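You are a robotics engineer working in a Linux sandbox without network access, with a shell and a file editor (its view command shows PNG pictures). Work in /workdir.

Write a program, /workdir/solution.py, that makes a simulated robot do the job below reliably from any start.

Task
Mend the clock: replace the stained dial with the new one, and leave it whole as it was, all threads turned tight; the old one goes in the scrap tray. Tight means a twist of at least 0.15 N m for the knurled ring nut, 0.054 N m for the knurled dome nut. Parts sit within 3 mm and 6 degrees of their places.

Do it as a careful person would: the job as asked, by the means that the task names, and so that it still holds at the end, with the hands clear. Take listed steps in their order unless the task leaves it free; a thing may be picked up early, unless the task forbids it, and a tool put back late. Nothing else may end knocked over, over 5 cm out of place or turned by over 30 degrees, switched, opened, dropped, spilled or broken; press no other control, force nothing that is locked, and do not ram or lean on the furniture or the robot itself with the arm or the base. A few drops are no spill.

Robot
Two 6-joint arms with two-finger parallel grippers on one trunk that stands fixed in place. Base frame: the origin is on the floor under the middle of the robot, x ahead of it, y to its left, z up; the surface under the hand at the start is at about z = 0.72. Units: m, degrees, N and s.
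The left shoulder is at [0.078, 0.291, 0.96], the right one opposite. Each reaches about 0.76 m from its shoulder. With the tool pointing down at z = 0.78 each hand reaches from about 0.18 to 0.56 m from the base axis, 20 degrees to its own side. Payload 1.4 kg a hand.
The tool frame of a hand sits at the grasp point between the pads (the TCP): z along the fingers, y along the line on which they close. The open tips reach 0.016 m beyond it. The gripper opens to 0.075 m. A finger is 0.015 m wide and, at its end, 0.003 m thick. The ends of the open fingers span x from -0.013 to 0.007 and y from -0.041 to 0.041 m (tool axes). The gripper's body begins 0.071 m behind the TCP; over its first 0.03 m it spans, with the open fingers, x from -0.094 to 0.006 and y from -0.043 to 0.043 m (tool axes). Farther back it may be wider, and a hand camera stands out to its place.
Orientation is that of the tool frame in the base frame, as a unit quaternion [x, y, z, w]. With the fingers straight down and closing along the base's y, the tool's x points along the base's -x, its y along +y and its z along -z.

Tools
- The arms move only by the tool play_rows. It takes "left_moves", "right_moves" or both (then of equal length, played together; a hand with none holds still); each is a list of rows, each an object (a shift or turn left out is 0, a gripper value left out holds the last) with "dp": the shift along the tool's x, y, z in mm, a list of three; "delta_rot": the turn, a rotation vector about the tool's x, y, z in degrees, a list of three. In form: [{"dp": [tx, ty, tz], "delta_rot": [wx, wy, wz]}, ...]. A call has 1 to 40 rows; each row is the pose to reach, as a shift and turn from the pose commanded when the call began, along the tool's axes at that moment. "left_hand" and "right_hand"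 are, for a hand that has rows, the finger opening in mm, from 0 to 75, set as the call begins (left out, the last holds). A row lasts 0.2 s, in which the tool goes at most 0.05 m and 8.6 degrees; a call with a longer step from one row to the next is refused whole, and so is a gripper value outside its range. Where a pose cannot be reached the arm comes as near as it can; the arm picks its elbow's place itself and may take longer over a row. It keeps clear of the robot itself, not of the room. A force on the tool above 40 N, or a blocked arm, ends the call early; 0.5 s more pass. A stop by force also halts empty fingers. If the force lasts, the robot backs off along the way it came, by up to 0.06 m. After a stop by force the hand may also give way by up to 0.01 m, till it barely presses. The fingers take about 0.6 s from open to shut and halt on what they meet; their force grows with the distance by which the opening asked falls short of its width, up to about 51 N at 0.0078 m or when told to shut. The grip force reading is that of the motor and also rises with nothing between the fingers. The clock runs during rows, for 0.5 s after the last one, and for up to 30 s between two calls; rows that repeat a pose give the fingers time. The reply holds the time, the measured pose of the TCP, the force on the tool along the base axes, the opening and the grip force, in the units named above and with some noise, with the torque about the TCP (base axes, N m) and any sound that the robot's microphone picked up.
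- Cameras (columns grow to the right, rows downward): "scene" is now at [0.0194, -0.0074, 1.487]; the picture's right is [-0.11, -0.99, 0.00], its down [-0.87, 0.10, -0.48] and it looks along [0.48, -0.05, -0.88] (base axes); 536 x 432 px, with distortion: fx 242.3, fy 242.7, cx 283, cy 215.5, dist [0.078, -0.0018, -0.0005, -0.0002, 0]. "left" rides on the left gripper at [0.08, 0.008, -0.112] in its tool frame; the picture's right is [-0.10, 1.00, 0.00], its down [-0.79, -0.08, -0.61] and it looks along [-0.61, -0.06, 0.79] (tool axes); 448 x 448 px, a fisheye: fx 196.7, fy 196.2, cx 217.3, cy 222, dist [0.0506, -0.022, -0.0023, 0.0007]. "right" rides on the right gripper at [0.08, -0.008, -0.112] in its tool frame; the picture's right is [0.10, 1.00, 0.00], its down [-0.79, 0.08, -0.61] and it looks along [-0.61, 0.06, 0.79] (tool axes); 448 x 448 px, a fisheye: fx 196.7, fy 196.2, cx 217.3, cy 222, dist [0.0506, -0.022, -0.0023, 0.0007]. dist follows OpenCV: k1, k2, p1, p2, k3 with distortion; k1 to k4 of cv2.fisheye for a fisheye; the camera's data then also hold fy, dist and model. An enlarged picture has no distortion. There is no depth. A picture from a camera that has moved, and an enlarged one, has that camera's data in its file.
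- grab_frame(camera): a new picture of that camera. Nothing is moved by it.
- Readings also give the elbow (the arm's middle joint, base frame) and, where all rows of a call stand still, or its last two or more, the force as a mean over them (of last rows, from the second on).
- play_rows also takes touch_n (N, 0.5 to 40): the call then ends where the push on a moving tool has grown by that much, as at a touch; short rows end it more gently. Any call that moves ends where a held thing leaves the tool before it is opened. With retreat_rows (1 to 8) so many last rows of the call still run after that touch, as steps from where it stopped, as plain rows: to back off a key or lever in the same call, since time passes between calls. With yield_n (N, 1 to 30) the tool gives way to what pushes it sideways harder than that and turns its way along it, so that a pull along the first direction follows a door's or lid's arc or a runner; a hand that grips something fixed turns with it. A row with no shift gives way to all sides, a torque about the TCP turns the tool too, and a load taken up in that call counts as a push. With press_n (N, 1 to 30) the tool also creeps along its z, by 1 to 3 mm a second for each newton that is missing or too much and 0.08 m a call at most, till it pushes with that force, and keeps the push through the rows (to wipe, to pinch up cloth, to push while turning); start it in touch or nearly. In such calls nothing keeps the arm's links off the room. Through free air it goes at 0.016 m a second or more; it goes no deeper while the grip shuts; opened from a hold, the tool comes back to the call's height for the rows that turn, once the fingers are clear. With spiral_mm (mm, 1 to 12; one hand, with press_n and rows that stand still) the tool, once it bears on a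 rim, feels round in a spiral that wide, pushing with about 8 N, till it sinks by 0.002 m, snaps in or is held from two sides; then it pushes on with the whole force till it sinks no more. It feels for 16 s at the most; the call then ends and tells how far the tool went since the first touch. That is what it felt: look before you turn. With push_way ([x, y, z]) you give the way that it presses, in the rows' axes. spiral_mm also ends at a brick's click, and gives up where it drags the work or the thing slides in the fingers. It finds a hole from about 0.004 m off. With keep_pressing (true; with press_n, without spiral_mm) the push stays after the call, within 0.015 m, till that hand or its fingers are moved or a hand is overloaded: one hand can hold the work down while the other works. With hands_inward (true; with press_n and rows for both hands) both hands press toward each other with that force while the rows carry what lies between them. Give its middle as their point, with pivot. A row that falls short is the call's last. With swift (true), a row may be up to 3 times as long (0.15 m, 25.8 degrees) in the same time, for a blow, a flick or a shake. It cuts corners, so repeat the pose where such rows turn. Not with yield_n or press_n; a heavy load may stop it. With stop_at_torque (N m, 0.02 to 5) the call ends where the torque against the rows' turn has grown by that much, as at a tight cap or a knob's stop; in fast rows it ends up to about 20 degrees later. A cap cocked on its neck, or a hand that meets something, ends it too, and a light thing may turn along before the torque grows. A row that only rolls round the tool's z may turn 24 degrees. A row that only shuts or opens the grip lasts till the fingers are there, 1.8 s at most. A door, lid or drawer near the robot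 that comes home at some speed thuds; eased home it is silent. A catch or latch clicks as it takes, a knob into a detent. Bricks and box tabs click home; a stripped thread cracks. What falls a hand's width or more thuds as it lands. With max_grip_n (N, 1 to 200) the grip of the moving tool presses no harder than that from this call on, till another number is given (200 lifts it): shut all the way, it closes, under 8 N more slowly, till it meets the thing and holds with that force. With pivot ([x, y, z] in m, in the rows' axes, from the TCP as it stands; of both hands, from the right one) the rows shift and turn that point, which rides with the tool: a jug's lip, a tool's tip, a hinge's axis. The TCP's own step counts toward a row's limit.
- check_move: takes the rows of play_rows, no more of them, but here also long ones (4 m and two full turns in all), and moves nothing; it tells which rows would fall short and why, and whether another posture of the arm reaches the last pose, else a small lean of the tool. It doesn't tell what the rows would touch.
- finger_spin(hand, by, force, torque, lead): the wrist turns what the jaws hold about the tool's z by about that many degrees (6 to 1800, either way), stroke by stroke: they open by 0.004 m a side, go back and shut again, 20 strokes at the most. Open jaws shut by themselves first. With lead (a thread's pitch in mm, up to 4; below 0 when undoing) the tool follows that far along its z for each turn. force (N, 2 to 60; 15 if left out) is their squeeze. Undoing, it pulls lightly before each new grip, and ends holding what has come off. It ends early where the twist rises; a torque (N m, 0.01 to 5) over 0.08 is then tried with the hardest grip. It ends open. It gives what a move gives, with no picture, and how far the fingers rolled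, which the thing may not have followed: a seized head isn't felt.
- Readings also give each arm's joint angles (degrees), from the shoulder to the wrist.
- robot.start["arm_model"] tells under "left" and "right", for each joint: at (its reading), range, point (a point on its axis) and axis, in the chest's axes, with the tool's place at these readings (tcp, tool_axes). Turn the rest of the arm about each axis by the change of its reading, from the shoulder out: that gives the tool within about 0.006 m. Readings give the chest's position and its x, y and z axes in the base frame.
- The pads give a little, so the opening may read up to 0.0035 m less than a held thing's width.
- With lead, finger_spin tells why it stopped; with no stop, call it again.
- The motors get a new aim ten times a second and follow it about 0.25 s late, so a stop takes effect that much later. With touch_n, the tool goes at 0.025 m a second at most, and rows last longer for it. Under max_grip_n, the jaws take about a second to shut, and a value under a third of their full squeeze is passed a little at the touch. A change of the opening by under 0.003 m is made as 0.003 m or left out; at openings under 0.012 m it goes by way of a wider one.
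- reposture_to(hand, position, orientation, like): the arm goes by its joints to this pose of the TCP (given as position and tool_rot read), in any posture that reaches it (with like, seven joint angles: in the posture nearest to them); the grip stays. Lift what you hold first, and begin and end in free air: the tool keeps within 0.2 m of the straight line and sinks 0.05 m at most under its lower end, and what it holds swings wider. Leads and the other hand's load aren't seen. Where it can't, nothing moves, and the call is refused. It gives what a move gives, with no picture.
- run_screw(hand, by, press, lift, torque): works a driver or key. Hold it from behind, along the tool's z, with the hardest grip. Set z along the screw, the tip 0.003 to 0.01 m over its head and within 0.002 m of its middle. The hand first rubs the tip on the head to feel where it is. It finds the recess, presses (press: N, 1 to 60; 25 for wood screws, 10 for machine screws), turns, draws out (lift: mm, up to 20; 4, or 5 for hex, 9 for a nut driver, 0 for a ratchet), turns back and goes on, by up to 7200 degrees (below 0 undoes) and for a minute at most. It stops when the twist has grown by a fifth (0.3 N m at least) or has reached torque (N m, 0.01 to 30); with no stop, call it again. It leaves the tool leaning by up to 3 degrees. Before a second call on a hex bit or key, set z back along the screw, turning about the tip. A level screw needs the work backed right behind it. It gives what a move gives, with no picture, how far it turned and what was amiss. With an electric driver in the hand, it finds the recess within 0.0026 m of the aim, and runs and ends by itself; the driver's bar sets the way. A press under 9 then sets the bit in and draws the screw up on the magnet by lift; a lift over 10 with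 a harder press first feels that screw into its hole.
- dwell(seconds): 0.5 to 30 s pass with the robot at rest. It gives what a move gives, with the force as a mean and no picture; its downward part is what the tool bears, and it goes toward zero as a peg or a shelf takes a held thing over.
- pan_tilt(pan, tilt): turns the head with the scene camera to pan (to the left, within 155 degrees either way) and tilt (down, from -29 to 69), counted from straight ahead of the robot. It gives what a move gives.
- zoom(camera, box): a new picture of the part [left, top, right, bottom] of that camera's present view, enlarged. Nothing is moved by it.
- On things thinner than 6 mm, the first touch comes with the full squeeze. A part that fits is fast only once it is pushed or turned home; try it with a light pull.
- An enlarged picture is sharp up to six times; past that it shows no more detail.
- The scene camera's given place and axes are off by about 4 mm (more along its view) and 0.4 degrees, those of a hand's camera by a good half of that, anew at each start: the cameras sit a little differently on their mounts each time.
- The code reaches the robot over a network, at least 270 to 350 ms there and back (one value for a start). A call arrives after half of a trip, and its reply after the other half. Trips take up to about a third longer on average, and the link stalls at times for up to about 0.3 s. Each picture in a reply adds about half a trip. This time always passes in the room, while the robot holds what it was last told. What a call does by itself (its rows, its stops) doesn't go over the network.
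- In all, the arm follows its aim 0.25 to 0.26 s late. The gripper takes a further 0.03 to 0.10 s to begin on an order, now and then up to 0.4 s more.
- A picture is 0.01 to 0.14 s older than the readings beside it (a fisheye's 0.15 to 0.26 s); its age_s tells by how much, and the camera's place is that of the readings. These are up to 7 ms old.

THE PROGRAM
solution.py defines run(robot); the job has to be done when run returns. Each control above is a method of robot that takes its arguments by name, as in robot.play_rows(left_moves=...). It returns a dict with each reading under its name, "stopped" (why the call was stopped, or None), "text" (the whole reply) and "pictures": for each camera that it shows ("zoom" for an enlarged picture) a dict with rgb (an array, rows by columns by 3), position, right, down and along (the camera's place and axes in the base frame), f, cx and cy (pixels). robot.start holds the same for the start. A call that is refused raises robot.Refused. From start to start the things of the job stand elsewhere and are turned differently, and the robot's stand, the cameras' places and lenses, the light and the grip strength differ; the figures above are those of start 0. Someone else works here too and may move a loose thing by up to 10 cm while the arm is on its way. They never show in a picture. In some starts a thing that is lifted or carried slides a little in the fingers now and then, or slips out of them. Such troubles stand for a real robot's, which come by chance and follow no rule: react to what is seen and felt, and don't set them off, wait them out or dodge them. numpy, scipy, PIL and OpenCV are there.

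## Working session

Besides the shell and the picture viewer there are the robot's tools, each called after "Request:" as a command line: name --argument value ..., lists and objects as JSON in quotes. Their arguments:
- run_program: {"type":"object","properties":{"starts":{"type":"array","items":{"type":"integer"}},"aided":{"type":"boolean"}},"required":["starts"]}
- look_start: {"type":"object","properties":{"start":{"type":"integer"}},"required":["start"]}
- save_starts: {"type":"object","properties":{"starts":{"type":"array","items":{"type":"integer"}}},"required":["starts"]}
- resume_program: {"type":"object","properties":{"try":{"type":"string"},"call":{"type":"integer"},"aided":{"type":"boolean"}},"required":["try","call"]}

Start 0 reads:
time_s: 0.0
left_position: [0.2949, 0.1537, 0.9755]
left_tool_rot: [0.002, 1.0, 0.009, -0.008]
left_force: [0.1, 0.8, -0.1]
left_torque: [-0.03, 0.01, 0.0]
left_finger_gap: 0.0751
left_grip_force: 0.0
left_joint angles: [27.9, 10.4, 0.0, 94.4, 76.4, 90.5, 27.7]
left_elbow: [0.1201, 0.2681, 1.22]
right_position: [0.2992, -0.1467, 1.0237]
right_tool_rot: [0.0, 1.0, 0.004, 0.0]
right_force: [-1.1, 0.0, -0.3]
right_torque: [0.0, 0.01, -0.02]
right_finger_gap: 0.0751
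right_grip_force: 0.1
right_joint angles: [28.2, 11.5, 0.0, 81.9, 86.3, 89.5, 28.2]
right_elbow: [0.124, -0.2661, 1.219]
chest position: [0.0001, 0.0, 0.9599]
chest axes: [[1.0, -0.0002, 0.0], [0.0002, 1.0, 0.0], [0.0, 0.0, 1.0]]
head pan, tilt: [-6.4, 61.3]
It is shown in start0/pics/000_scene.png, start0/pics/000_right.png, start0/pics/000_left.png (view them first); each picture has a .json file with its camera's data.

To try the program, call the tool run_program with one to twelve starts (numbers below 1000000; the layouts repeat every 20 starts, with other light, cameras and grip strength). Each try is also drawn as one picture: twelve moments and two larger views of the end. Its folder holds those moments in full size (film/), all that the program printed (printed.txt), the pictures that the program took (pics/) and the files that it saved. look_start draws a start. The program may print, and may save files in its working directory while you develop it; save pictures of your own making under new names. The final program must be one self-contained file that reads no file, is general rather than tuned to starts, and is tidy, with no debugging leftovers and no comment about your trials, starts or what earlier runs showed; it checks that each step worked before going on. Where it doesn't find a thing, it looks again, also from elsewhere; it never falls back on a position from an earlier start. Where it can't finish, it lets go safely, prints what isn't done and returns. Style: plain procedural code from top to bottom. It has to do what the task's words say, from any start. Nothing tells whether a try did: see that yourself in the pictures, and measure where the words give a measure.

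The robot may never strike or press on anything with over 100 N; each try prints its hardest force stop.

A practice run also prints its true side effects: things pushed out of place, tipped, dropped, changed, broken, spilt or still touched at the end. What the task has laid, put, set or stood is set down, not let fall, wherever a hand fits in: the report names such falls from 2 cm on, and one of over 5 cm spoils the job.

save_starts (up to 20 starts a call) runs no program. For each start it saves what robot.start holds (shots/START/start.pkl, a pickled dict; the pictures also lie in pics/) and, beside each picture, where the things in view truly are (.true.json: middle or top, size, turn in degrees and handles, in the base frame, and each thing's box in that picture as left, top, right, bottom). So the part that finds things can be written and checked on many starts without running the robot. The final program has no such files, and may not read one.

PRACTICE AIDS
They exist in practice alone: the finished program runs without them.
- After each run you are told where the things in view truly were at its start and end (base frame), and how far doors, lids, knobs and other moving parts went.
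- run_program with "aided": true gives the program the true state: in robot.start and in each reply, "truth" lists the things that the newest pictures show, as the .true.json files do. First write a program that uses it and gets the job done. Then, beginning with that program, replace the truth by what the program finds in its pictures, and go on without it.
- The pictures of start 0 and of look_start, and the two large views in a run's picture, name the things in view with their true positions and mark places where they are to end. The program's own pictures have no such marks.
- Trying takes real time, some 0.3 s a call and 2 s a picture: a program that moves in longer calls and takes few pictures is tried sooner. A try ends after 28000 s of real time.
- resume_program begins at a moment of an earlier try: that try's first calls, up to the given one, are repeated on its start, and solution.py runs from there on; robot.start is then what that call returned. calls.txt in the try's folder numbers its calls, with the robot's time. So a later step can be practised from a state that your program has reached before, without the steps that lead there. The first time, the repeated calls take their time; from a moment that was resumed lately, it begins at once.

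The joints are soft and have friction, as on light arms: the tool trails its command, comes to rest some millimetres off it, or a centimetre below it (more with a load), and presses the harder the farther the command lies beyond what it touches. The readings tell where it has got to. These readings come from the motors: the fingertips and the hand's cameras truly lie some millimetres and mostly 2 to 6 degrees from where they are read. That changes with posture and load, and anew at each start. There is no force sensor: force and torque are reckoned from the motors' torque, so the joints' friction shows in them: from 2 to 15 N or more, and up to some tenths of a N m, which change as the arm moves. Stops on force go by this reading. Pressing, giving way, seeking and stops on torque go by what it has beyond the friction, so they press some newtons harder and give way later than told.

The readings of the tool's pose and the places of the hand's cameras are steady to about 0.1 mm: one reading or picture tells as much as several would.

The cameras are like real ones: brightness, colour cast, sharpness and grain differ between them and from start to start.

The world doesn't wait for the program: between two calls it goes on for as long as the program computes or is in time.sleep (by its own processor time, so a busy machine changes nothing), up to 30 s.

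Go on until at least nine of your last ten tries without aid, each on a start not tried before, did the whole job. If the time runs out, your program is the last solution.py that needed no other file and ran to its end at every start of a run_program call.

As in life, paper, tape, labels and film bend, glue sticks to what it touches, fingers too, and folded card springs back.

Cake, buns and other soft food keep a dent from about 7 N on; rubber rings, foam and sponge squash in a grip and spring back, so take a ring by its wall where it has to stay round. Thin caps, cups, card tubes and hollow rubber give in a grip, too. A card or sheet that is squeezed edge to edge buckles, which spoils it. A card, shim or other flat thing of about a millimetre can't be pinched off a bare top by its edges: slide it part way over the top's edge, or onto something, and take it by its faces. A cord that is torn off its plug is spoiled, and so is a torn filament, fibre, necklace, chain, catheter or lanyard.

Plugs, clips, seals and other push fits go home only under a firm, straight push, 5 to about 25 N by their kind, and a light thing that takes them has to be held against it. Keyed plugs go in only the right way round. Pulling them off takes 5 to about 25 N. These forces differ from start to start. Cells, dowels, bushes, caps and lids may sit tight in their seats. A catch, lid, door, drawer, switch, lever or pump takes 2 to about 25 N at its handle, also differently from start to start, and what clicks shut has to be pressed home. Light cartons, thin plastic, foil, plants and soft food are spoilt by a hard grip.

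```bash
cd /workdir; ls -laR . | head -50; cat start0/pics/*.json; nproc; free -g; python3 -c "import cv2, scipy, numpy; print(cv2.__version__, scipy.__version__, numpy.__version__)"
```

```text
.:
total 16
drwxr-xr-x  4 agent agent 4096 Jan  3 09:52 .
drwxr-xr-x 22 root  root  4096 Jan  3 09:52 ..
drwxr-xr-x  2 agent agent 4096 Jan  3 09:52 pics
drwxr-xr-x  3 agent agent 4096 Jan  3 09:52 start0

./pics:
total 8
drwxr-xr-x 2 agent agent 4096 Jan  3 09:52 .
drwxr-xr-x 4 agent agent 4096 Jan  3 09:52 ..

./start0:
total 12
drwxr-xr-x 3 agent agent 4096 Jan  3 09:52 .
drwxr-xr-x 4 agent agent 4096 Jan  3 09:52 ..
drwxr-xr-x 2 agent agent 4096 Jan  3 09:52 pics

./start0/pics:
total 924
drwxr-xr-x 2 agent agent   4096 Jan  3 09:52 .
drwxr-xr-x 3 agent agent   4096 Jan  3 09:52 ..
-rw-r--r-- 1 agent agent    273 Jan  1  1970 000_left.json
-rw-r--r-- 1 agent agent 301139 Jan  1  1970 000_left.png
-rw-r--r-- 1 agent agent    273 Jan  1  1970 000_right.json
-rw-r--r-- 1 agent agent 299981 Jan  1  1970 000_right.png
-rw-r--r-- 1 agent agent    277 Jan  1  1970 000_scene.json
-rw-r--r-- 1 agent agent 318140 Jan  1  1970 000_scene.png
{"position": [0.2153, 0.1609, 1.0876], "right": [0.104, 0.9945, 0.0165], "down": [0.7954, -0.093, 0.5988], "along": [0.5971, -0.0491, -0.8006], "f": 196.7, "cx": 217.3, "cy": 222.0, "fy": 196.2, "dist": [0.0506, -0.022, -0.0023, 0.0007], "model": "fisheye", "age_s": 0.208}{"position": [0.2194, -0.1571, 1.1352], "right": [-0.0947, 0.9955, 0.0097], "down": [0.787, 0.0689, 0.613], "along": [0.6096, 0.0658, -0.7899], "f": 196.7, "cx": 217.3, "cy": 222.0, "fy": 196.2, "dist": [0.0506, -0.022, -0.0023, 0.0007], "model": "fisheye", "age_s": 0.233}{"position": [0.0194, -0.0074, 1.487], "right": [-0.1117, -0.9937, 0.0], "down": [-0.8713, 0.098, -0.4809], "along":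 [0.4779, -0.0537, -0.8768], "f": 242.3, "cx": 283.0, "cy": 215.5, "fy": 242.7, "dist": [0.078, -0.0018, -0.0005, -0.0002, 0], "model": "radial", "age_s": 0.017}2
               total        used        free      shared  buff/cache   available
Mem:               3           0           3           0           0           3
Swap:              0           0           0
4.12.0 1.16.1 2.3.5
```

View /workdir/start0/pics/000_scene.png

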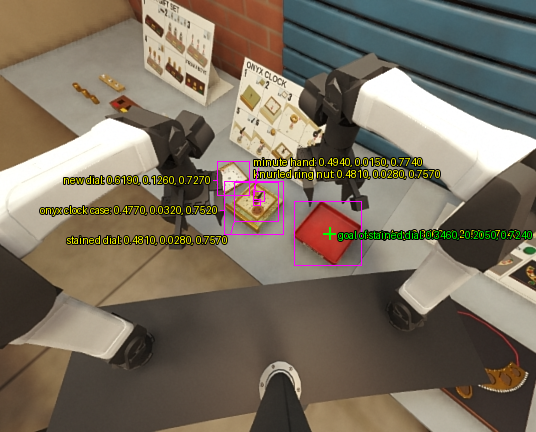

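View /workdir/start0/pics/000_right.png

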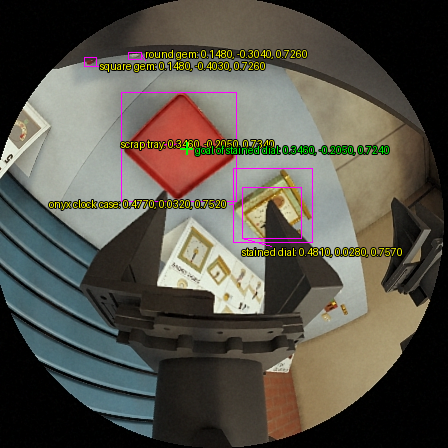

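View /workdir/start0/pics/000_left.png

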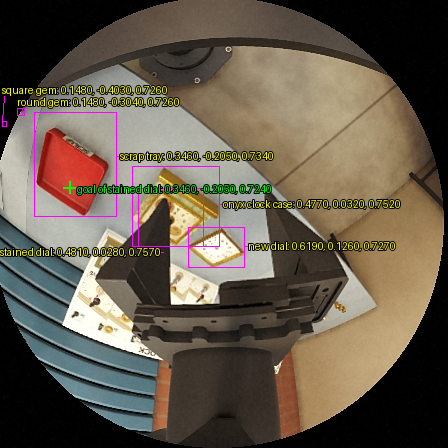

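Request:
save_starts --starts '[0,1,2,3,4,5,6,7,8,9,10,11,12,13,14,15,16,17,18,19]'

```text
shots/0: start.pkl, pics/000_scene.true.json, pics/000_right.true.json, pics/000_left.true.json
shots/1: start.pkl, pics/000_scene.true.json, pics/000_right.true.json, pics/000_left.true.json
shots/2: start.pkl, pics/000_scene.true.json, pics/000_right.true.json, pics/000_left.true.json
shots/3: start.pkl, pics/000_scene.true.json, pics/000_right.true.json, pics/000_left.true.json
shots/4: start.pkl, pics/000_scene.true.json, pics/000_right.true.json, pics/000_left.true.json
shots/5: start.pkl, pics/000_scene.true.json, pics/000_right.true.json, pics/000_left.true.json
shots/6: start.pkl, pics/000_scene.true.json, pics/000_right.true.json, pics/000_left.true.json
shots/7: start.pkl, pics/000_scene.true.json, pics/000_right.true.json, pics/000_left.true.json
shots/8: start.pkl, pics/000_scene.true.json, pics/000_right.true.json, pics/000_left.true.json
shots/9: start.pkl, pics/000_scene.true.json, pics/000_right.true.json, pics/000_left.true.json
shots/10: start.pkl, pics/000_scene.true.json, pics/000_right.true.json, pics/000_left.true.json
shots/11: start.pkl, pics/000_scene.true.json, pics/000_right.true.json, pics/000_left.true.json
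shots/12: start.pkl, pics/000_scene.true.json, pics/000_right.true.json, pics/000_left.true.json
shots/13: start.pkl, pics/000_scene.true.json, pics/000_right.true.json, pics/000_left.true.json
shots/14: start.pkl, pics/000_scene.true.json, pics/000_right.true.json, pics/000_left.true.json
shots/15: start.pkl, pics/000_scene.true.json, pics/000_right.true.json, pics/000_left.true.json
shots/16: start.pkl, pics/000_scene.true.json, pics/000_right.true.json, pics/000_left.true.json
shots/17: start.pkl, pics/000_scene.true.json, pics/000_right.true.json, pics/000_left.true.json
shots/18: start.pkl, pics/000_scene.true.json, pics/000_right.true.json, pics/000_left.true.json
shots/19: start.pkl, pics/000_scene.true.json, pics/000_right.true.json, pics/000_left.true.json
```

Request:
look_start --start 1

```text
time_s: 0.0
left_position: [0.3259, 0.0667, 0.9466]
left_tool_rot: [0.003, 1.0, -0.005, 0.0]
left_force: [0.1, 0.5, 0.7]
left_torque: [0.03, 0.0, -0.04]
left_finger_gap: 0.0751
left_grip_force: 0.0
left_joint angles: [36.8, 25.7, 0.0, 80.5, 73.4, 89.6, 36.5]
left_elbow: [0.1678, 0.219, 1.198]
right_position: [0.3039, -0.1371, 0.9823]
right_tool_rot: [0.001, 1.0, 0.004, -0.001]
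right_force: [-0.3, 0.8, -1.1]
right_torque: [0.01, 0.01, 0.01]
right_finger_gap: 0.0751
right_grip_force: 0.2
right_joint angles: [29.3, 12.7, 0.0, 90.0, 77.2, 89.6, 29.3]
right_elbow: [0.1278, -0.262, 1.2178]
chest position: [0.0001, -0.0, 0.96]
chest axes: [[1.0, 0.0, 0.0], [0.0, 1.0, 0.0], [0.0, 0.0, 1.0]]
head pan, tilt: [-21.7, 52.1]
pictures: runs/002_start1/pics/000_scene.png, runs/002_start1/pics/000_right.png, runs/002_start1/pics/000_left.png
```

```bash
cd /workdir; ls shots/0 shots/0/pics; python3 -c "
import json,pickle
for c in ['scene','left','right']:
    d=json.load(open(f'shots/0/pics/000_{c}.true.json'))
    print(c, json.dumps(d,indent=None))
s=pickle.load(open('shots/0/start.pkl','rb'))
for k,v in s.items():
    if k=='pictures':
        for c,p in v.items(): print(c,{kk:(vv if kk!='rgb' else vv.shape) for kk,vv in p.items()})
    else: print(k,repr(v))
"
```

```text
shots/0:
pics
start.pkl

shots/0/pics:
000_left.json
000_left.png
000_left.true.json
000_right.json
000_right.png
000_right.true.json
000_scene.json
000_scene.png
000_scene.true.json
scene {"time_s": 0.0, "things": [{"name": "new dial", "centre": [0.619, 0.126, 0.727], "size": [0.11, 0.11, 0.014], "yaw": -58.0, "tilt": 0, "foot_top_z": [0.72, 0.734], "box": [217, 161, 249, 195]}, {"name": "knurled ring nut", "centre": [0.481, 0.028, 0.757], "size": [0.024, 0.024, 0.007], "yaw": -135.0, "tilt": 0, "foot_top_z": [0.753, 0.76], "box": [253, 199, 260, 205]}, {"name": "minute hand", "centre": [0.494, 0.015, 0.774], "size": [0.013, 0.052, 0.008], "yaw": -135.0, "tilt": 0, "foot_top_z": [0.77, 0.778], "box": [253, 191, 264, 201]}, {"name": "stained dial", "centre": [0.481, 0.028, 0.757], "size": [0.11, 0.11, 0.014], "yaw": -135.0, "tilt": 0, "foot_top_z": [0.75, 0.764], "box": [234, 182, 278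, 221]}, {"name": "scrap tray", "top": [0.346, -0.205, 0.724], "size": [0.162, 0.162], "yaw": -135.0}, {"name": "scrap tray", "centre": [0.346, -0.205, 0.734], "size": [0.17, 0.17, 0.028], "yaw": -135.0, "tilt": 0, "foot_top_z": [0.72, 0.748], "box": [294, 201, 361, 265]}, {"name": "onyx clock case", "centre": [0.477, 0.032, 0.752], "size": [0.152, 0.152, 0.064], "yaw": -135.0, "tilt": 0, "foot_top_z": [0.72, 0.784], "box": [224, 181, 283, 234]}, {"name": "round gem", "centre": [0.148, -0.304, 0.726], "size": [0.02, 0.02, 0.012], "yaw": -135.0, "tilt": 0, "foot_top_z": [0.72, 0.733]}, {"name": "square gem", "centre": [0.148, -0.403, 0.726], "size": [0.019, 0.019, 0.012], "yaw": -155.0, "tilt": 0, "foot_top_z": [0.72, 0.733]}]}
left {"time_s": 0.0, "things": [{"name": "new dial", "centre": [0.619, 0.126, 0.727], "size": [0.11, 0.11, 0.014], "yaw": -58.0, "tilt": 0, "foot_top_z": [0.72, 0.734], "box": [188, 227, 244, 267]}, {"name": "knurled ring nut", "centre": [0.481, 0.028, 0.757], "size": [0.024, 0.024, 0.007], "yaw": -135.0, "tilt": 0, "foot_top_z": [0.753, 0.76]}, {"name": "minute hand", "centre": [0.494, 0.015, 0.774], "size": [0.013, 0.052, 0.008], "yaw": -135.0, "tilt": 0, "foot_top_z": [0.77, 0.778]}, {"name": "stained dial", "centre": [0.481, 0.028, 0.757], "size": [0.11, 0.11, 0.014], "yaw": -135.0, "tilt": 0, "foot_top_z": [0.75, 0.764], "box": [138, 188, 203, 246]}, {"name": "scrap tray", "top": [0.346, -0.205, 0.724], "size": [0.162, 0.162], "yaw": -135.0}, {"name": "scrap tray", "centre": [0.346, -0.205, 0.734], "size": [0.17, 0.17, 0.028], "yaw": -135.0, "tilt": 0, "foot_top_z": [0.72, 0.748], "box": [34, 112, 116, 216]}, {"name": "onyx clock case", "centre": [0.477, 0.032, 0.752], "size": [0.152, 0.152, 0.064], "yaw": -135.0, "tilt": 0, "foot_top_z": [0.72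, 0.784], "box": [132, 166, 219, 246]}, {"name": "round gem", "centre": [0.148, -0.304, 0.726], "size": [0.02, 0.02, 0.012], "yaw": -135.0, "tilt": 0, "foot_top_z": [0.72, 0.733], "box": [17, 108, 24, 115]}, {"name": "square gem", "centre": [0.148, -0.403, 0.726], "size": [0.019, 0.019, 0.012], "yaw": -155.0, "tilt": 0, "foot_top_z": [0.72, 0.733], "box": [2, 121, 6, 126]}]}
right {"time_s": 0.0, "things": [{"name": "new dial", "centre": [0.619, 0.126, 0.727], "size": [0.11, 0.11, 0.014], "yaw": -58.0, "tilt": 0, "foot_top_z": [0.72, 0.734]}, {"name": "knurled ring nut", "centre": [0.481, 0.028, 0.757], "size": [0.024, 0.024, 0.007], "yaw": -135.0, "tilt": 0, "foot_top_z": [0.753, 0.76]}, {"name": "minute hand", "centre": [0.494, 0.015, 0.774], "size": [0.013, 0.052, 0.008], "yaw": -135.0, "tilt": 0, "foot_top_z": [0.77, 0.778]}, {"name": "stained dial", "centre": [0.481, 0.028, 0.757], "size": [0.11, 0.11, 0.014], "yaw": -135.0, "tilt": 0, "foot_top_z": [0.75, 0.764], "box": [242, 187, 301, 238]}, {"name": "scrap tray", "top": [0.346, -0.205, 0.724], "size": [0.162, 0.162], "yaw": -135.0}, {"name": "scrap tray", "centre": [0.346, -0.205, 0.734], "size": [0.17, 0.17, 0.028], "yaw": -135.0, "tilt": 0, "foot_top_z": [0.72, 0.748], "box": [121, 92, 236, 201]}, {"name": "onyx clock case", "centre": [0.477, 0.032, 0.752], "size": [0.152, 0.152, 0.064], "yaw": -135.0, "tilt": 0, "foot_top_z": [0.72, 0.784], "box": [233, 168, 312, 242]}, {"name": "round gem", "centre": [0.148, -0.304, 0.726], "size": [0.02, 0.02, 0.012], "yaw": -135.0, "tilt": 0, "foot_top_z": [0.72, 0.733], "box": [128, 52, 141, 59]}, {"name": "square gem", "centre": [0.148, -0.403, 0.726], "size": [0.019, 0.019, 0.012], "yaw": -155.0, "tilt": 0, "foot_top_z": [0.72, 0.733], "box": [84, 57, 96, 66]}]}
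stopped None
text 'time_s: 0.0\nleft_position: [0.2949, 0.1537, 0.9755]\nleft_tool_rot: [0.002, 1.0, 0.009, -0.008]\nleft_force: [0.1, 0.8, -0.1]\nleft_torque: [-0.03, 0.01, 0.0]\nleft_finger_gap: 0.0751\nleft_grip_force: 0.0\nleft_joint angles: [27.9, 10.4, 0.0, 94.4, 76.4, 90.5, 27.7]\nleft_elbow: [0.1201, 0.2681, 1.22]\nright_position: [0.2992, -0.1467, 1.0237]\nright_tool_rot: [0.0, 1.0, 0.004, 0.0]\nright_force: [-1.1, 0.0, -0.3]\nright_torque: [0.0, 0.01, -0.02]\nright_finger_gap: 0.0751\nright_grip_force: 0.1\nright_joint angles: [28.2, 11.5, 0.0, 81.9, 86.3, 89.5, 28.2]\nright_elbow: [0.124, -0.2661, 1.219]\nchest position: [0.0001, 0.0, 0.9599]\nchest axes: [[1.0, -0.0002, 0.0], [0.0002, 1.0, 0.0], [0.0, 0.0, 1.0]]\nhead pan, tilt: [-6.4, 61.3]'
time_s 0.0
left_position [0.2949, 0.1537, 0.9755]
left_tool_rot [0.002, 1.0, 0.009, -0.008]
left_force [0.1, 0.8, -0.1]
left_torque [-0.03, 0.01, 0.0]
left_finger_gap 0.0751
left_grip_force 0.0
left_joint angles [27.9, 10.4, 0.0, 94.4, 76.4, 90.5, 27.7]
left_elbow [0.1201, 0.2681, 1.22]
right_position [0.2992, -0.1467, 1.0237]
right_tool_rot [0.0, 1.0, 0.004, 0.0]
right_force [-1.1, 0.0, -0.3]
right_torque [0.0, 0.01, -0.02]
right_finger_gap 0.0751
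right_grip_force 0.1
right_joint angles [28.2, 11.5, 0.0, 81.9, 86.3, 89.5, 28.2]
right_elbow [0.124, -0.2661, 1.219]
chest position [0.0001, 0.0, 0.9599]
chest axes [[1.0, -0.0002, 0.0], [0.0002, 1.0, 0.0], [0.0, 0.0, 1.0]]
head pan, tilt [-6.4, 61.3]
scene {'position': array([ 0.0194, -0.0074,  1.487 ]), 'right': array([-0.1117, -0.9937,  0.    ]), 'down': array([-0.8713,  0.098 , -0.4809]), 'along': array([ 0.4779, -0.0537, -0.8768]), 'f': 242.3, 'cx': 283.0, 'cy': 215.5, 'fy': 242.7, 'dist': array([ 0.078 , -0.0018, -0.0005, -0.0002,  0.    ]), 'model': 'radial', 'age_s': 0.017, 'rgb': (432, 536, 3)}
right {'position': array([ 0.2194, -0.1571,  1.1352]), 'right': array([-0.0947,  0.9955,  0.0097]), 'down': array([0.787 , 0.0689, 0.613 ]), 'along': array([ 0.6096,  0.0658, -0.7899]), 'f': 196.7, 'cx': 217.3, 'cy': 222.0, 'fy': 196.2, 'dist': array([ 0.0506, -0.022 , -0.0023,  0.0007]), 'model': 'fisheye', 'age_s': 0.233, 'rgb': (448, 448, 3)}
left {'position': array([0.2153, 0.1609, 1.0876]), 'right': array([0.104 , 0.9945, 0.0165]), 'down': array([ 0.7954, -0.093 ,  0.5988]), 'along': array([ 0.5971, -0.0491, -0.8006]), 'f': 196.7, 'cx': 217.3, 'cy': 222.0, 'fy': 196.2, 'dist': array([ 0.0506, -0.022 , -0.0023,  0.0007]), 'model': 'fisheye', 'age_s': 0.208, 'rgb': (448, 448, 3)}
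arm_model {'left': {'at': [27.93, 10.44, 0.01, 94.36, 76.42, 90.48, 27.7], 'range': [[-148.0, 173.0], [-88.0, 118.0], [0.0, 0.0], [2.0, 175.0], [-88.0, 88.0], [2.0, 178.0], [-118.0, 118.0]], 'point': [[0.06, 0.3, -0.0409], [0.0777, 0.2906, 0.0], [0.0777, 0.2906, 0.0], [0.1199, 0.2682, 0.2596], [0.3428, 0.1501, 0.2551], [0.3763, 0.1323, 0.1803], [0.3409, 0.1515, 0.1458]], 'axis': [[0.0, 0.0, -1.0], [0.4684, 0.8835, 0.0], [0.0, 0.0, 0.0], [0.4684, 0.8835, 0.0], [0.4684, 0.8835, 0.0], [0.8833, -0.4682, -0.0211], [0.0148, -0.0173, 0.9997]], 'slides': [False, False, False, False, False, False, False], 'tcp': [0.2949, 0.1539, 0.0155], 'tool_axes': [[-0.9999, 0.004, 0.0148], [0.0042, 0.9998, 0.0172], [-0.0148, 0.0173, -0.9997]]}, 'right': {'at': [28.17, 11.54, 0.0, 81.89, 86.33, 89.55, 28.2], 'range': [[-148.0, 173.0], [-88.0, 118.0], [0.0, 0.0], [2.0, 175.0], [-88.0, 88.0], [2.0, 178.0], [-118.0, 118.0]], 'point': [[0.06, -0.3, -0.0409], [0.0776, -0.2905, 0.0], [0.0776, -0.2905, 0.0], [0.1242, -0.2656, 0.2587], [0.3429, -0.1485, 0.3039], [0.378, -0.1297, 0.2301], [0.3432, -0.148, 0.1946]], 'axis': [[0.0, 0.0, 1.0], [-0.4721, 0.8816, 0.0], [0.0, 0.0, 0.0], [-0.4721, 0.8816, 0.0], [-0.4721, 0.8816, 0.0], [-0.8816, -0.4721, -0.0042], [-0.0001, 0.0089, -1.0]], 'slides': [False, False, False, False, False, False, False], 'tcp': [0.2992, -0.1468, 0.0636], 'tool_axes': [[-1.0, 0.0005, 0.0001], [0.0005, 1.0, 0.0089], [-0.0001, 0.0089, -1.0]]}}
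```

View /workdir/runs/002_start1/pics/000_scene.png

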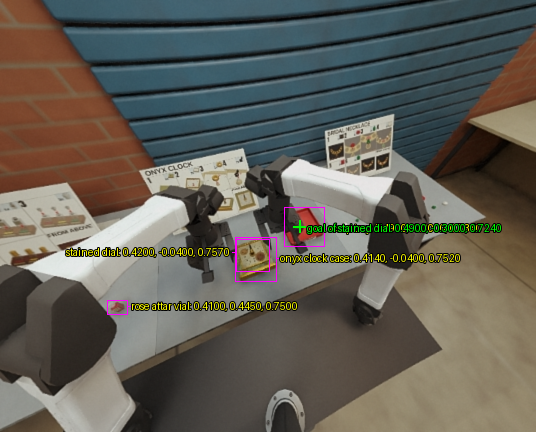

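```bash
cd /workdir; python3 -c "
import json,pickle
for s in range(20):
    things={}
    for c in ['scene','left','right']:
        d=json.load(open(f'shots/{s}/pics/000_{c}.true.json'))
        for t in d['things']:
            if 'centre' in t: things[t['name']]=t
    st=pickle.load(open(f'shots/{s}/start.pkl','rb'))
    print('---',s, st['left_position'],st['right_position'],st['text'].split('\n')[-1], st['text'].split('\n')[-3])
    for n,t in things.items(): print('   ',n,t['centre'],t['size'],t['yaw'],t['tilt'],t['foot_top_z'])
"
python3 -c "
from PIL import Image
for k in range(2):
  W=Image.new('RGB',(536*4,432*3))
  for i in range(10):
    W.paste(Image.open(f'/workdir/shots/{k*10+i}/pics/000_scene.png'),((i%4)*536,(i//4)*432))
  W.save(f'/workdir/pics/m{k}.png')
"
```

```text
--- 0 [0.2949, 0.1537, 0.9755] [0.2992, -0.1467, 1.0237] head pan, tilt: [-6.4, 61.3] chest position: [0.0001, 0.0, 0.9599]
    new dial [0.619, 0.126, 0.727] [0.11, 0.11, 0.014] -58.0 0 [0.72, 0.734]
    knurled ring nut [0.481, 0.028, 0.757] [0.024, 0.024, 0.007] -135.0 0 [0.753, 0.76]
    minute hand [0.494, 0.015, 0.774] [0.013, 0.052, 0.008] -135.0 0 [0.77, 0.778]
    stained dial [0.481, 0.028, 0.757] [0.11, 0.11, 0.014] -135.0 0 [0.75, 0.764]
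    scrap tray [0.346, -0.205, 0.734] [0.17, 0.17, 0.028] -135.0 0 [0.72, 0.748]
    onyx clock case [0.477, 0.032, 0.752] [0.152, 0.152, 0.064] -135.0 0 [0.72, 0.784]
    round gem [0.148, -0.304, 0.726] [0.02, 0.02, 0.012] -135.0 0 [0.72, 0.733]
    square gem [0.148, -0.403, 0.726] [0.019, 0.019, 0.012] -155.0 0 [0.72, 0.733]
--- 1 [0.3259, 0.0667, 0.9466] [0.3039, -0.1371, 0.9823] head pan, tilt: [-21.7, 52.1] chest position: [0.0001, -0.0, 0.96]
    new dial [0.557, 0.153, 0.727] [0.11, 0.11, 0.014] 165.0 0 [0.72, 0.734]
    knurled ring nut [0.42, -0.04, 0.757] [0.024, 0.024, 0.007] -90.0 0 [0.753, 0.76]
    knurled dome nut [0.42, -0.04, 0.784] [0.014, 0.014, 0.012] -90.0 0 [0.778, 0.79]
    stained dial [0.42, -0.04, 0.757] [0.11, 0.11, 0.014] -90.0 0 [0.75, 0.764]
    onyx clock case [0.414, -0.04, 0.752] [0.152, 0.152, 0.064] -90.0 0 [0.72, 0.784]
    scrap tray [0.49, -0.3, 0.734] [0.17, 0.17, 0.028] -90.0 0 [0.72, 0.748]
    rose attar vial [0.41, 0.445, 0.75] [0.024, 0.024, 0.06] -78.0 0 [0.72, 0.78]
--- 2 [0.3163, 0.0937, 0.9456] [0.3259, -0.2225, 0.9706] head pan, tilt: [-10.5, 59.5] chest position: [-0.0001, -0.0001, 0.96]
    new dial [0.442, 0.132, 0.727] [0.11, 0.11, 0.014] 98.0 0 [0.72, 0.734]
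    knurled ring nut [0.42, -0.09, 0.757] [0.024, 0.024, 0.007] -90.0 0 [0.753, 0.76]
    hour hand [0.432, -0.09, 0.765] [0.016, 0.039, 0.008] -90.0 0 [0.761, 0.769]
    minute hand [0.439, -0.09, 0.774] [0.013, 0.052, 0.008] -90.0 0 [0.77, 0.778]
    knurled dome nut [0.42, -0.09, 0.784] [0.014, 0.014, 0.012] -90.0 0 [0.778, 0.79]
    stained dial [0.42, -0.09, 0.757] [0.11, 0.11, 0.014] -90.0 0 [0.75, 0.764]
    onyx clock case [0.414, -0.09, 0.752] [0.152, 0.152, 0.064] -90.0 0 [0.72, 0.784]
    scrap tray [0.49, -0.35, 0.734] [0.17, 0.17, 0.028] -90.0 0 [0.72, 0.748]
    rose attar vial [0.41, 0.395, 0.75] [0.024, 0.024, 0.06] -78.0 0 [0.72, 0.78]
    leaflet [0.691, 0.013, 0.853] [0.42, 0.193, 0.265] -85.0 0 [0.72, 0.985]
    round gem [0.42, -0.56, 0.726] [0.02, 0.02, 0.012] -90.0 0 [0.72, 0.733]
    khus attar vial [0.36, 0.475, 0.75] [0.024, 0.024, 0.06] -55.0 0 [0.72, 0.78]
--- 3 [0.3231, 0.2302, 0.9741] [0.3171, -0.1008, 0.9463] head pan, tilt: [8.7, 59.4] chest position: [0.0001, 0.0001, 0.9598]
    new dial [0.397, 0.371, 0.727] [0.11, 0.11, 0.014] -177.0 0 [0.72, 0.734]
    knurled ring nut [0.47, 0.06, 0.757] [0.024, 0.024, 0.007] -90.0 0 [0.753, 0.76]
    knurled dome nut [0.47, 0.06, 0.784] [0.014, 0.014, 0.012] -90.0 0 [0.778, 0.79]
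    stained dial [0.47, 0.06, 0.757] [0.11, 0.11, 0.014] -90.0 0 [0.75, 0.764]
    onyx clock case [0.464, 0.06, 0.752] [0.152, 0.152, 0.064] -90.0 0 [0.72, 0.784]
    scrap tray [0.54, -0.2, 0.734] [0.17, 0.17, 0.028] -90.0 0 [0.72, 0.748]
    round gem [0.47, -0.41, 0.726] [0.02, 0.02, 0.012] -90.0 0 [0.72, 0.733]
    rose attar vial [0.46, 0.545, 0.75] [0.024, 0.024, 0.06] -78.0 0 [0.72, 0.78]
    drop gem [0.398, -0.479, 0.726] [0.022, 0.032, 0.012] 60.0 0 [0.72, 0.733]
--- 4 [0.2728, 0.0199, 0.9469] [0.3474, -0.249, 0.9461] head pan, tilt: [-12.2, 67.0] chest position: [-0.0002, 0.0, 0.96]
    new dial [0.275, 0.202, 0.727] [0.11, 0.11, 0.014] 134.0 0 [0.72, 0.734]
    knurled ring nut [0.32, -0.09, 0.757] [0.024, 0.024, 0.007] -90.0 0 [0.753, 0.76]
    hour hand [0.332, -0.09, 0.765] [0.016, 0.039, 0.008] -90.0 0 [0.761, 0.769]
    minute hand [0.339, -0.09, 0.774] [0.013, 0.052, 0.008] -90.0 0 [0.77, 0.778]
    knurled dome nut [0.32, -0.09, 0.784] [0.014, 0.014, 0.012] -90.0 0 [0.778, 0.79]
    stained dial [0.32, -0.09, 0.757] [0.11, 0.11, 0.014] -90.0 0 [0.75, 0.764]
    onyx clock case [0.314, -0.09, 0.752] [0.152, 0.152, 0.064] -90.0 0 [0.72, 0.784]
    scrap tray [0.39, -0.35, 0.734] [0.17, 0.17, 0.028] -90.0 0 [0.72, 0.748]
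    leaflet [0.667, -0.14, 0.853] [0.42, 0.193, 0.265] -80.0 0 [0.72, 0.985]
    round gem [0.32, -0.56, 0.726] [0.02, 0.02, 0.012] -90.0 0 [0.72, 0.733]
    rose attar vial [0.31, 0.395, 0.75] [0.024, 0.024, 0.06] -78.0 0 [0.72, 0.78]
    small round gem [0.32, -0.63, 0.726] [0.016, 0.016, 0.012] -90.0 0 [0.72, 0.733]
    square gem [0.39, -0.63, 0.726] [0.019, 0.019, 0.012] -110.0 0 [0.72, 0.733]
    drop gem [0.248, -0.629, 0.726] [0.022, 0.032, 0.012] 60.0 0 [0.72, 0.733]
--- 5 [0.2715, 0.0321, 0.9467] [0.2877, -0.2689, 0.972] head pan, tilt: [-16.7, 64.5] chest position: [-0.0, 0.0, 0.9598]
    new dial [0.357, 0.1, 0.727] [0.11, 0.11, 0.014] 129.0 0 [0.72, 0.734]
    knurled ring nut [0.32, -0.09, 0.757] [0.024, 0.024, 0.007] -90.0 0 [0.753, 0.76]
    hour hand [0.332, -0.09, 0.765] [0.016, 0.039, 0.008] -90.0 0 [0.761, 0.769]
    minute hand [0.339, -0.09, 0.774] [0.013, 0.052, 0.008] -90.0 0 [0.77, 0.778]
    knurled dome nut [0.32, -0.09, 0.784] [0.014, 0.014, 0.012] -90.0 0 [0.778, 0.79]
    stained dial [0.32, -0.09, 0.757] [0.11, 0.11, 0.014] -90.0 0 [0.75, 0.764]
    onyx clock case [0.314, -0.09, 0.752] [0.152, 0.152, 0.064] -90.0 0 [0.72, 0.784]
    scrap tray [0.39, -0.35, 0.734] [0.17, 0.17, 0.028] -90.0 0 [0.72, 0.748]
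    leaflet [0.628, -0.188, 0.853] [0.42, 0.193, 0.265] -87.0 0 [0.72, 0.985]
    round gem [0.32, -0.56, 0.726] [0.02, 0.02, 0.012] -90.0 0 [0.72, 0.733]
    rose attar vial [0.31, 0.395, 0.75] [0.024, 0.024, 0.06] -78.0 0 [0.72, 0.78]
    small round gem [0.32, -0.63, 0.726] [0.016, 0.016, 0.012] -90.0 0 [0.72, 0.733]
    drop gem [0.248, -0.629, 0.726] [0.022, 0.032, 0.012] 60.0 0 [0.72, 0.733]
    square gem [0.39, -0.63, 0.726] [0.019, 0.019, 0.012] -110.0 0 [0.72, 0.733]
--- 6 [0.2727, 0.0285, 0.9922] [0.3002, -0.2559, 1.0264] head pan, tilt: [-22.0, 64.5] chest position: [0.0001, -0.0001, 0.96]
    new dial [0.351, 0.104, 0.727] [0.11, 0.11, 0.014] -52.0 0 [0.72, 0.734]
    knurled ring nut [0.37, -0.14, 0.757] [0.024, 0.024, 0.007] -90.0 0 [0.753, 0.76]
    hour hand [0.382, -0.14, 0.765] [0.016, 0.039, 0.008] -90.0 0 [0.761, 0.769]
    minute hand [0.389, -0.14, 0.774] [0.013, 0.052, 0.008] -90.0 0 [0.77, 0.778]
    knurled dome nut [0.37, -0.14, 0.784] [0.014, 0.014, 0.012] -90.0 0 [0.778, 0.79]
    stained dial [0.37, -0.14, 0.757] [0.11, 0.11, 0.014] -90.0 0 [0.75, 0.764]
    onyx clock case [0.364, -0.14, 0.752] [0.152, 0.152, 0.064] -90.0 0 [0.72, 0.784]
    scrap tray [0.44, -0.4, 0.734] [0.17, 0.17, 0.028] -90.0 0 [0.72, 0.748]
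    rose attar vial [0.36, 0.345, 0.75] [0.024, 0.024, 0.06] -78.0 0 [0.72, 0.78]
--- 7 [0.3171, 0.0998, 0.9463] [0.3531, -0.1753, 0.946] head pan, tilt: [-5.3, 60.4] chest position: [-0.0001, 0.0002, 0.9601]
    new dial [0.445, 0.212, 0.727] [0.11, 0.11, 0.014] -76.0 0 [0.72, 0.734]
    knurled ring nut [0.42, -0.04, 0.757] [0.024, 0.024, 0.007] -90.0 0 [0.753, 0.76]
    hour hand [0.432, -0.04, 0.765] [0.016, 0.039, 0.008] -90.0 0 [0.761, 0.769]
    minute hand [0.439, -0.04, 0.774] [0.013, 0.052, 0.008] -90.0 0 [0.77, 0.778]
    knurled dome nut [0.42, -0.04, 0.784] [0.014, 0.014, 0.012] -90.0 0 [0.778, 0.79]
    stained dial [0.42, -0.04, 0.757] [0.11, 0.11, 0.014] -90.0 0 [0.75, 0.764]
    onyx clock case [0.414, -0.04, 0.752] [0.152, 0.152, 0.064] -90.0 0 [0.72, 0.784]
    scrap tray [0.49, -0.3, 0.734] [0.17, 0.17, 0.028] -90.0 0 [0.72, 0.748]
    round gem [0.42, -0.51, 0.726] [0.02, 0.02, 0.012] -90.0 0 [0.72, 0.733]
    rose attar vial [0.41, 0.445, 0.75] [0.024, 0.024, 0.06] -78.0 0 [0.72, 0.78]
--- 8 [0.267, 0.0567, 0.9828] [0.3255, -0.2228, 0.9459] head pan, tilt: [-8.1, 59.0] chest position: [-0.0, 0.0001, 0.9601]
    new dial [0.533, 0.198, 0.727] [0.11, 0.11, 0.014] 11.0 0 [0.72, 0.734]
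    knurled ring nut [0.42, -0.04, 0.757] [0.024, 0.024, 0.007] -90.0 0 [0.753, 0.76]
    hour hand [0.432, -0.04, 0.765] [0.016, 0.039, 0.008] -90.0 0 [0.761, 0.769]
    minute hand [0.439, -0.04, 0.774] [0.013, 0.052, 0.008] -90.0 0 [0.77, 0.778]
    knurled dome nut [0.42, -0.04, 0.784] [0.014, 0.014, 0.012] -90.0 0 [0.778, 0.79]
    stained dial [0.42, -0.04, 0.757] [0.11, 0.11, 0.014] -90.0 0 [0.75, 0.764]
    scrap tray [0.49, -0.3, 0.734] [0.17, 0.17, 0.028] -90.0 0 [0.72, 0.748]
    onyx clock case [0.414, -0.04, 0.752] [0.152, 0.152, 0.064] -90.0 0 [0.72, 0.784]
    round gem [0.42, -0.51, 0.726] [0.02, 0.02, 0.012] -90.0 0 [0.72, 0.733]
    drop gem [0.348, -0.579, 0.726] [0.022, 0.032, 0.012] 60.0 0 [0.72, 0.733]
    small round gem [0.42, -0.58, 0.726] [0.016, 0.016, 0.012] -90.0 0 [0.72, 0.733]
    square gem [0.49, -0.58, 0.726] [0.019, 0.019, 0.012] -110.0 0 [0.72, 0.733]
--- 9 [0.2623, 0.079, 0.9815] [0.3384, -0.2006, 0.9457] head pan, tilt: [-12.1, 61.7] chest position: [0.0001, -0.0003, 0.96]
    new dial [0.434, 0.178, 0.727] [0.11, 0.11, 0.014] -106.0 0 [0.72, 0.734]
    knurled ring nut [0.42, -0.04, 0.757] [0.024, 0.024, 0.007] -90.0 0 [0.753, 0.76]
    hour hand [0.432, -0.04, 0.765] [0.016, 0.039, 0.008] -90.0 0 [0.761, 0.769]
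    minute hand [0.439, -0.04, 0.774] [0.013, 0.052, 0.008] -90.0 0 [0.77, 0.778]
    knurled dome nut [0.42, -0.04, 0.784] [0.014, 0.014, 0.012] -90.0 0 [0.778, 0.79]
    stained dial [0.42, -0.04, 0.757] [0.11, 0.11, 0.014] -90.0 0 [0.75, 0.764]
    onyx clock case [0.414, -0.04, 0.752] [0.152, 0.152, 0.064] -90.0 0 [0.72, 0.784]
    scrap tray [0.49, -0.3, 0.734] [0.17, 0.17, 0.028] -90.0 0 [0.72, 0.748]
    round gem [0.42, -0.51, 0.726] [0.02, 0.02, 0.012] -90.0 0 [0.72, 0.733]
    drop gem [0.348, -0.579, 0.726] [0.022, 0.032, 0.012] 60.0 0 [0.72, 0.733]
    small round gem [0.42, -0.58, 0.726] [0.016, 0.016, 0.012] -90.0 0 [0.72, 0.733]
--- 10 [0.2988, 0.1514, 0.9678] [0.2594, -0.0895, 1.014] head pan, tilt: [-9.9, 62.2] chest position: [-0.0001, 0.0, 0.96]
    new dial [0.602, 0.169, 0.727] [0.11, 0.11, 0.014] 18.0 0 [0.72, 0.734]
    stained dial [0.481, 0.028, 0.757] [0.11, 0.11, 0.014] -135.0 0 [0.75, 0.764]
    onyx clock case [0.477, 0.032, 0.752] [0.152, 0.152, 0.064] -135.0 0 [0.72, 0.784]
    scrap tray [0.346, -0.205, 0.734] [0.17, 0.17, 0.028] -135.0 0 [0.72, 0.748]
    round gem [0.148, -0.304, 0.726] [0.02, 0.02, 0.012] -135.0 0 [0.72, 0.733]
    square gem [0.148, -0.403, 0.726] [0.019, 0.019, 0.012] -155.0 0 [0.72, 0.733]
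--- 11 [0.2669, 0.0655, 0.9973] [0.3312, -0.2149, 0.9462] head pan, tilt: [-3.8, 59.5] chest position: [-0.0001, -0.0001, 0.96]
    new dial [0.441, 0.205, 0.727] [0.11, 0.11, 0.014] 166.0 0 [0.72, 0.734]
    knurled ring nut [0.42, -0.04, 0.757] [0.024, 0.024, 0.007] -90.0 0 [0.753, 0.76]
    hour hand [0.432, -0.04, 0.765] [0.016, 0.039, 0.008] -90.0 0 [0.761, 0.769]
    minute hand [0.439, -0.04, 0.774] [0.013, 0.052, 0.008] -90.0 0 [0.77, 0.778]
    knurled dome nut [0.42, -0.04, 0.784] [0.014, 0.014, 0.012] -90.0 0 [0.778, 0.79]
    stained dial [0.42, -0.04, 0.757] [0.11, 0.11, 0.014] -90.0 0 [0.75, 0.764]
    scrap tray [0.49, -0.3, 0.734] [0.17, 0.17, 0.028] -90.0 0 [0.72, 0.748]
    onyx clock case [0.414, -0.04, 0.752] [0.152, 0.152, 0.064] -90.0 0 [0.72, 0.784]
    round gem [0.42, -0.51, 0.726] [0.02, 0.02, 0.012] -90.0 0 [0.72, 0.733]
    leaflet [0.643, 0.046, 0.853] [0.42, 0.193, 0.265] -96.0 0 [0.72, 0.985]
    drop gem [0.348, -0.579, 0.726] [0.022, 0.032, 0.012] 60.0 0 [0.72, 0.733]
    small round gem [0.42, -0.58, 0.726] [0.016, 0.016, 0.012] -90.0 0 [0.72, 0.733]
--- 12 [0.3655, 0.146, 0.9464] [0.2997, -0.1452, 1.0039] head pan, tilt: [-1.8, 57.8] chest position: [-0.0, 0.0001, 0.9601]
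    new dial [0.578, 0.222, 0.727] [0.11, 0.11, 0.014] 133.0 0 [0.72, 0.734]
    knurled ring nut [0.42, -0.04, 0.757] [0.024, 0.024, 0.007] -90.0 0 [0.753, 0.76]
    hour hand [0.432, -0.04, 0.765] [0.016, 0.039, 0.008] -90.0 0 [0.761, 0.769]
    minute hand [0.439, -0.04, 0.774] [0.013, 0.052, 0.008] -90.0 0 [0.77, 0.778]
    knurled dome nut [0.42, -0.04, 0.784] [0.014, 0.014, 0.012] -90.0 0 [0.778, 0.79]
    stained dial [0.42, -0.04, 0.757] [0.11, 0.11, 0.014] -90.0 0 [0.75, 0.764]
    onyx clock case [0.414, -0.04, 0.752] [0.152, 0.152, 0.064] -90.0 0 [0.72, 0.784]
    rose attar vial [0.41, 0.445, 0.75] [0.024, 0.024, 0.06] -78.0 0 [0.72, 0.78]
    scrap tray [0.49, -0.3, 0.734] [0.17, 0.17, 0.028] -90.0 0 [0.72, 0.748]
    khus attar vial [0.36, 0.525, 0.75] [0.024, 0.024, 0.06] -55.0 0 [0.72, 0.78]
    jasmine attar vial [0.49, 0.525, 0.75] [0.024, 0.024, 0.06] -110.0 0 [0.72, 0.78]
--- 13 [0.3119, 0.1092, 0.9455] [0.332, -0.2137, 0.9459] head pan, tilt: [-3.8, 59.2] chest position: [0.0001, 0.0002, 0.9601]
    new dial [0.459, 0.29, 0.727] [0.11, 0.11, 0.014] 125.0 0 [0.72, 0.734]
    knurled ring nut [0.42, -0.04, 0.757] [0.024, 0.024, 0.007] -90.0 0 [0.753, 0.76]
    hour hand [0.432, -0.04, 0.765] [0.016, 0.039, 0.008] -90.0 0 [0.761, 0.769]
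    minute hand [0.439, -0.04, 0.774] [0.013, 0.052, 0.008] -90.0 0 [0.77, 0.778]
    knurled dome nut [0.42, -0.04, 0.784] [0.014, 0.014, 0.012] -90.0 0 [0.778, 0.79]
    stained dial [0.42, -0.04, 0.757] [0.11, 0.11, 0.014] -90.0 0 [0.75, 0.764]
    onyx clock case [0.414, -0.04, 0.752] [0.152, 0.152, 0.064] -90.0 0 [0.72, 0.784]
    scrap tray [0.49, -0.3, 0.734] [0.17, 0.17, 0.028] -90.0 0 [0.72, 0.748]
    round gem [0.42, -0.51, 0.726] [0.02, 0.02, 0.012] -90.0 0 [0.72, 0.733]
    rose attar vial [0.41, 0.445, 0.75] [0.024, 0.024, 0.06] -78.0 0 [0.72, 0.78]
    drop gem [0.348, -0.579, 0.726] [0.022, 0.032, 0.012] 60.0 0 [0.72, 0.733]
    leaflet [0.739, -0.128, 0.853] [0.42, 0.193, 0.265] -101.0 0 [0.72, 0.985]
    small round gem [0.42, -0.58, 0.726] [0.016, 0.016, 0.012] -90.0 0 [0.72, 0.733]
--- 14 [0.2694, 0.0368, 0.9468] [0.3266, -0.2819, 0.9887] head pan, tilt: [-21.9, 48.3] chest position: [0.0001, -0.0002, 0.96]
    new dial [0.615, 0.016, 0.727] [0.11, 0.11, 0.014] -5.0 0 [0.72, 0.734]
    knurled ring nut [0.47, -0.14, 0.757] [0.024, 0.024, 0.007] -90.0 0 [0.753, 0.76]
    stained dial [0.47, -0.14, 0.757] [0.11, 0.11, 0.014] -90.0 0 [0.75, 0.764]
    onyx clock case [0.464, -0.14, 0.752] [0.152, 0.152, 0.064] -90.0 0 [0.72, 0.784]
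    scrap tray [0.54, -0.4, 0.734] [0.17, 0.17, 0.028] -90.0 0 [0.72, 0.748]
    rose attar vial [0.46, 0.345, 0.75] [0.024, 0.024, 0.06] -78.0 0 [0.72, 0.78]
    round gem [0.47, -0.61, 0.726] [0.02, 0.02, 0.012] -90.0 0 [0.72, 0.733]
--- 15 [0.3259, 0.0796, 0.947] [0.3585, -0.1644, 0.9462] head pan, tilt: [-4.7, 59.9] chest position: [0.0001, 0.0001, 0.9601]
    new dial [0.518, 0.187, 0.727] [0.11, 0.11, 0.014] 176.0 0 [0.72, 0.734]
    knurled ring nut [0.42, -0.04, 0.757] [0.024, 0.024, 0.007] -90.0 0 [0.753, 0.76]
    hour hand [0.432, -0.04, 0.765] [0.016, 0.039, 0.008] -90.0 0 [0.761, 0.769]
    minute hand [0.439, -0.04, 0.774] [0.013, 0.052, 0.008] -90.0 0 [0.77, 0.778]
    knurled dome nut [0.42, -0.04, 0.784] [0.014, 0.014, 0.012] -90.0 0 [0.778, 0.79]
    stained dial [0.42, -0.04, 0.757] [0.11, 0.11, 0.014] -90.0 0 [0.75, 0.764]
    onyx clock case [0.414, -0.04, 0.752] [0.152, 0.152, 0.064] -90.0 0 [0.72, 0.784]
    scrap tray [0.49, -0.3, 0.734] [0.17, 0.17, 0.028] -90.0 0 [0.72, 0.748]
    rose attar vial [0.41, 0.445, 0.75] [0.024, 0.024, 0.06] -78.0 0 [0.72, 0.78]
    round gem [0.42, -0.51, 0.726] [0.02, 0.02, 0.012] -90.0 0 [0.72, 0.733]
    leaflet [0.783, -0.117, 0.853] [0.42, 0.193, 0.265] -93.0 0 [0.72, 0.985]
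--- 16 [0.2724, 0.0278, 0.9464] [0.3216, -0.2284, 1.0199] head pan, tilt: [-15.6, 61.9] chest position: [-0.0001, -0.0001, 0.9598]
    new dial [0.425, 0.152, 0.727] [0.11, 0.11, 0.014] 112.0 0 [0.72, 0.734]
    knurled ring nut [0.37, -0.09, 0.757] [0.024, 0.024, 0.007] -90.0 0 [0.753, 0.76]
    hour hand [0.382, -0.09, 0.765] [0.016, 0.039, 0.008] -90.0 0 [0.761, 0.769]
    minute hand [0.389, -0.09, 0.774] [0.013, 0.052, 0.008] -90.0 0 [0.77, 0.778]
    knurled dome nut [0.37, -0.09, 0.784] [0.014, 0.014, 0.012] -90.0 0 [0.778, 0.79]
    stained dial [0.37, -0.09, 0.757] [0.11, 0.11, 0.014] -90.0 0 [0.75, 0.764]
    onyx clock case [0.364, -0.09, 0.752] [0.152, 0.152, 0.064] -90.0 0 [0.72, 0.784]
    scrap tray [0.44, -0.35, 0.734] [0.17, 0.17, 0.028] -90.0 0 [0.72, 0.748]
    leaflet [0.65, 0.008, 0.853] [0.42, 0.193, 0.265] -98.0 0 [0.72, 0.985]
    rose attar vial [0.36, 0.395, 0.75] [0.024, 0.024, 0.06] -78.0 0 [0.72, 0.78]
    round gem [0.37, -0.56, 0.726] [0.02, 0.02, 0.012] -90.0 0 [0.72, 0.733]
--- 17 [0.2868, 0.1694, 0.9868] [0.3159, -0.105, 0.985] head pan, tilt: [-3.7, 57.1] chest position: [0.0001, -0.0001, 0.96]
    new dial [0.553, 0.216, 0.727] [0.11, 0.11, 0.014] 87.0 0 [0.72, 0.734]
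    knurled ring nut [0.47, 0.06, 0.757] [0.024, 0.024, 0.007] -90.0 0 [0.753, 0.76]
    stained dial [0.47, 0.06, 0.757] [0.11, 0.11, 0.014] -90.0 0 [0.75, 0.764]
    onyx clock case [0.464, 0.06, 0.752] [0.152, 0.152, 0.064] -90.0 0 [0.72, 0.784]
    scrap tray [0.54, -0.2, 0.734] [0.17, 0.17, 0.028] -90.0 0 [0.72, 0.748]
    round gem [0.47, -0.41, 0.726] [0.02, 0.02, 0.012] -90.0 0 [0.72, 0.733]
--- 18 [0.3199, 0.0911, 0.9465] [0.2899, -0.1649, 1.0231] head pan, tilt: [-3.1, 60.8] chest position: [0.0002, -0.0, 0.96]
    new dial [0.375, 0.163, 0.727] [0.11, 0.11, 0.014] -31.0 0 [0.72, 0.734]
    knurled ring nut [0.47, -0.04, 0.757] [0.024, 0.024, 0.007] -90.0 0 [0.753, 0.76]
    knurled dome nut [0.47, -0.04, 0.784] [0.014, 0.014, 0.012] -90.0 0 [0.778, 0.79]
    stained dial [0.47, -0.04, 0.757] [0.11, 0.11, 0.014] -90.0 0 [0.75, 0.764]
    onyx clock case [0.464, -0.04, 0.752] [0.152, 0.152, 0.064] -90.0 0 [0.72, 0.784]
    scrap tray [0.54, -0.3, 0.734] [0.17, 0.17, 0.028] -90.0 0 [0.72, 0.748]
    rose attar vial [0.46, 0.445, 0.75] [0.024, 0.024, 0.06] -78.0 0 [0.72, 0.78]
--- 19 [0.2706, -0.0264, 0.9476] [0.2412, -0.3085, 1.0055] head pan, tilt: [-10.1, 53.7] chest position: [-0.0001, -0.0001, 0.96]
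    new dial [0.38, 0.078, 0.727] [0.11, 0.11, 0.014] -151.0 0 [0.72, 0.734]
    knurled ring nut [0.32, -0.14, 0.757] [0.024, 0.024, 0.007] -90.0 0 [0.753, 0.76]
    hour hand [0.332, -0.14, 0.765] [0.016, 0.039, 0.008] -90.0 0 [0.761, 0.769]
    minute hand [0.339, -0.14, 0.774] [0.013, 0.052, 0.008] -90.0 0 [0.77, 0.778]
    knurled dome nut [0.32, -0.14, 0.784] [0.014, 0.014, 0.012] -90.0 0 [0.778, 0.79]
    stained dial [0.32, -0.14, 0.757] [0.11, 0.11, 0.014] -90.0 0 [0.75, 0.764]
    onyx clock case [0.314, -0.14, 0.752] [0.152, 0.152, 0.064] -90.0 0 [0.72, 0.784]
    scrap tray [0.39, -0.4, 0.734] [0.17, 0.17, 0.028] -90.0 0 [0.72, 0.748]
    round gem [0.32, -0.61, 0.726] [0.02, 0.02, 0.012] -90.0 0 [0.72, 0.733]
    rose attar vial [0.31, 0.345, 0.75] [0.024, 0.024, 0.06] -78.0 0 [0.72, 0.78]
    leaflet [0.661, -0.154, 0.853] [0.42, 0.193, 0.265] -96.0 0 [0.72, 0.985]
```

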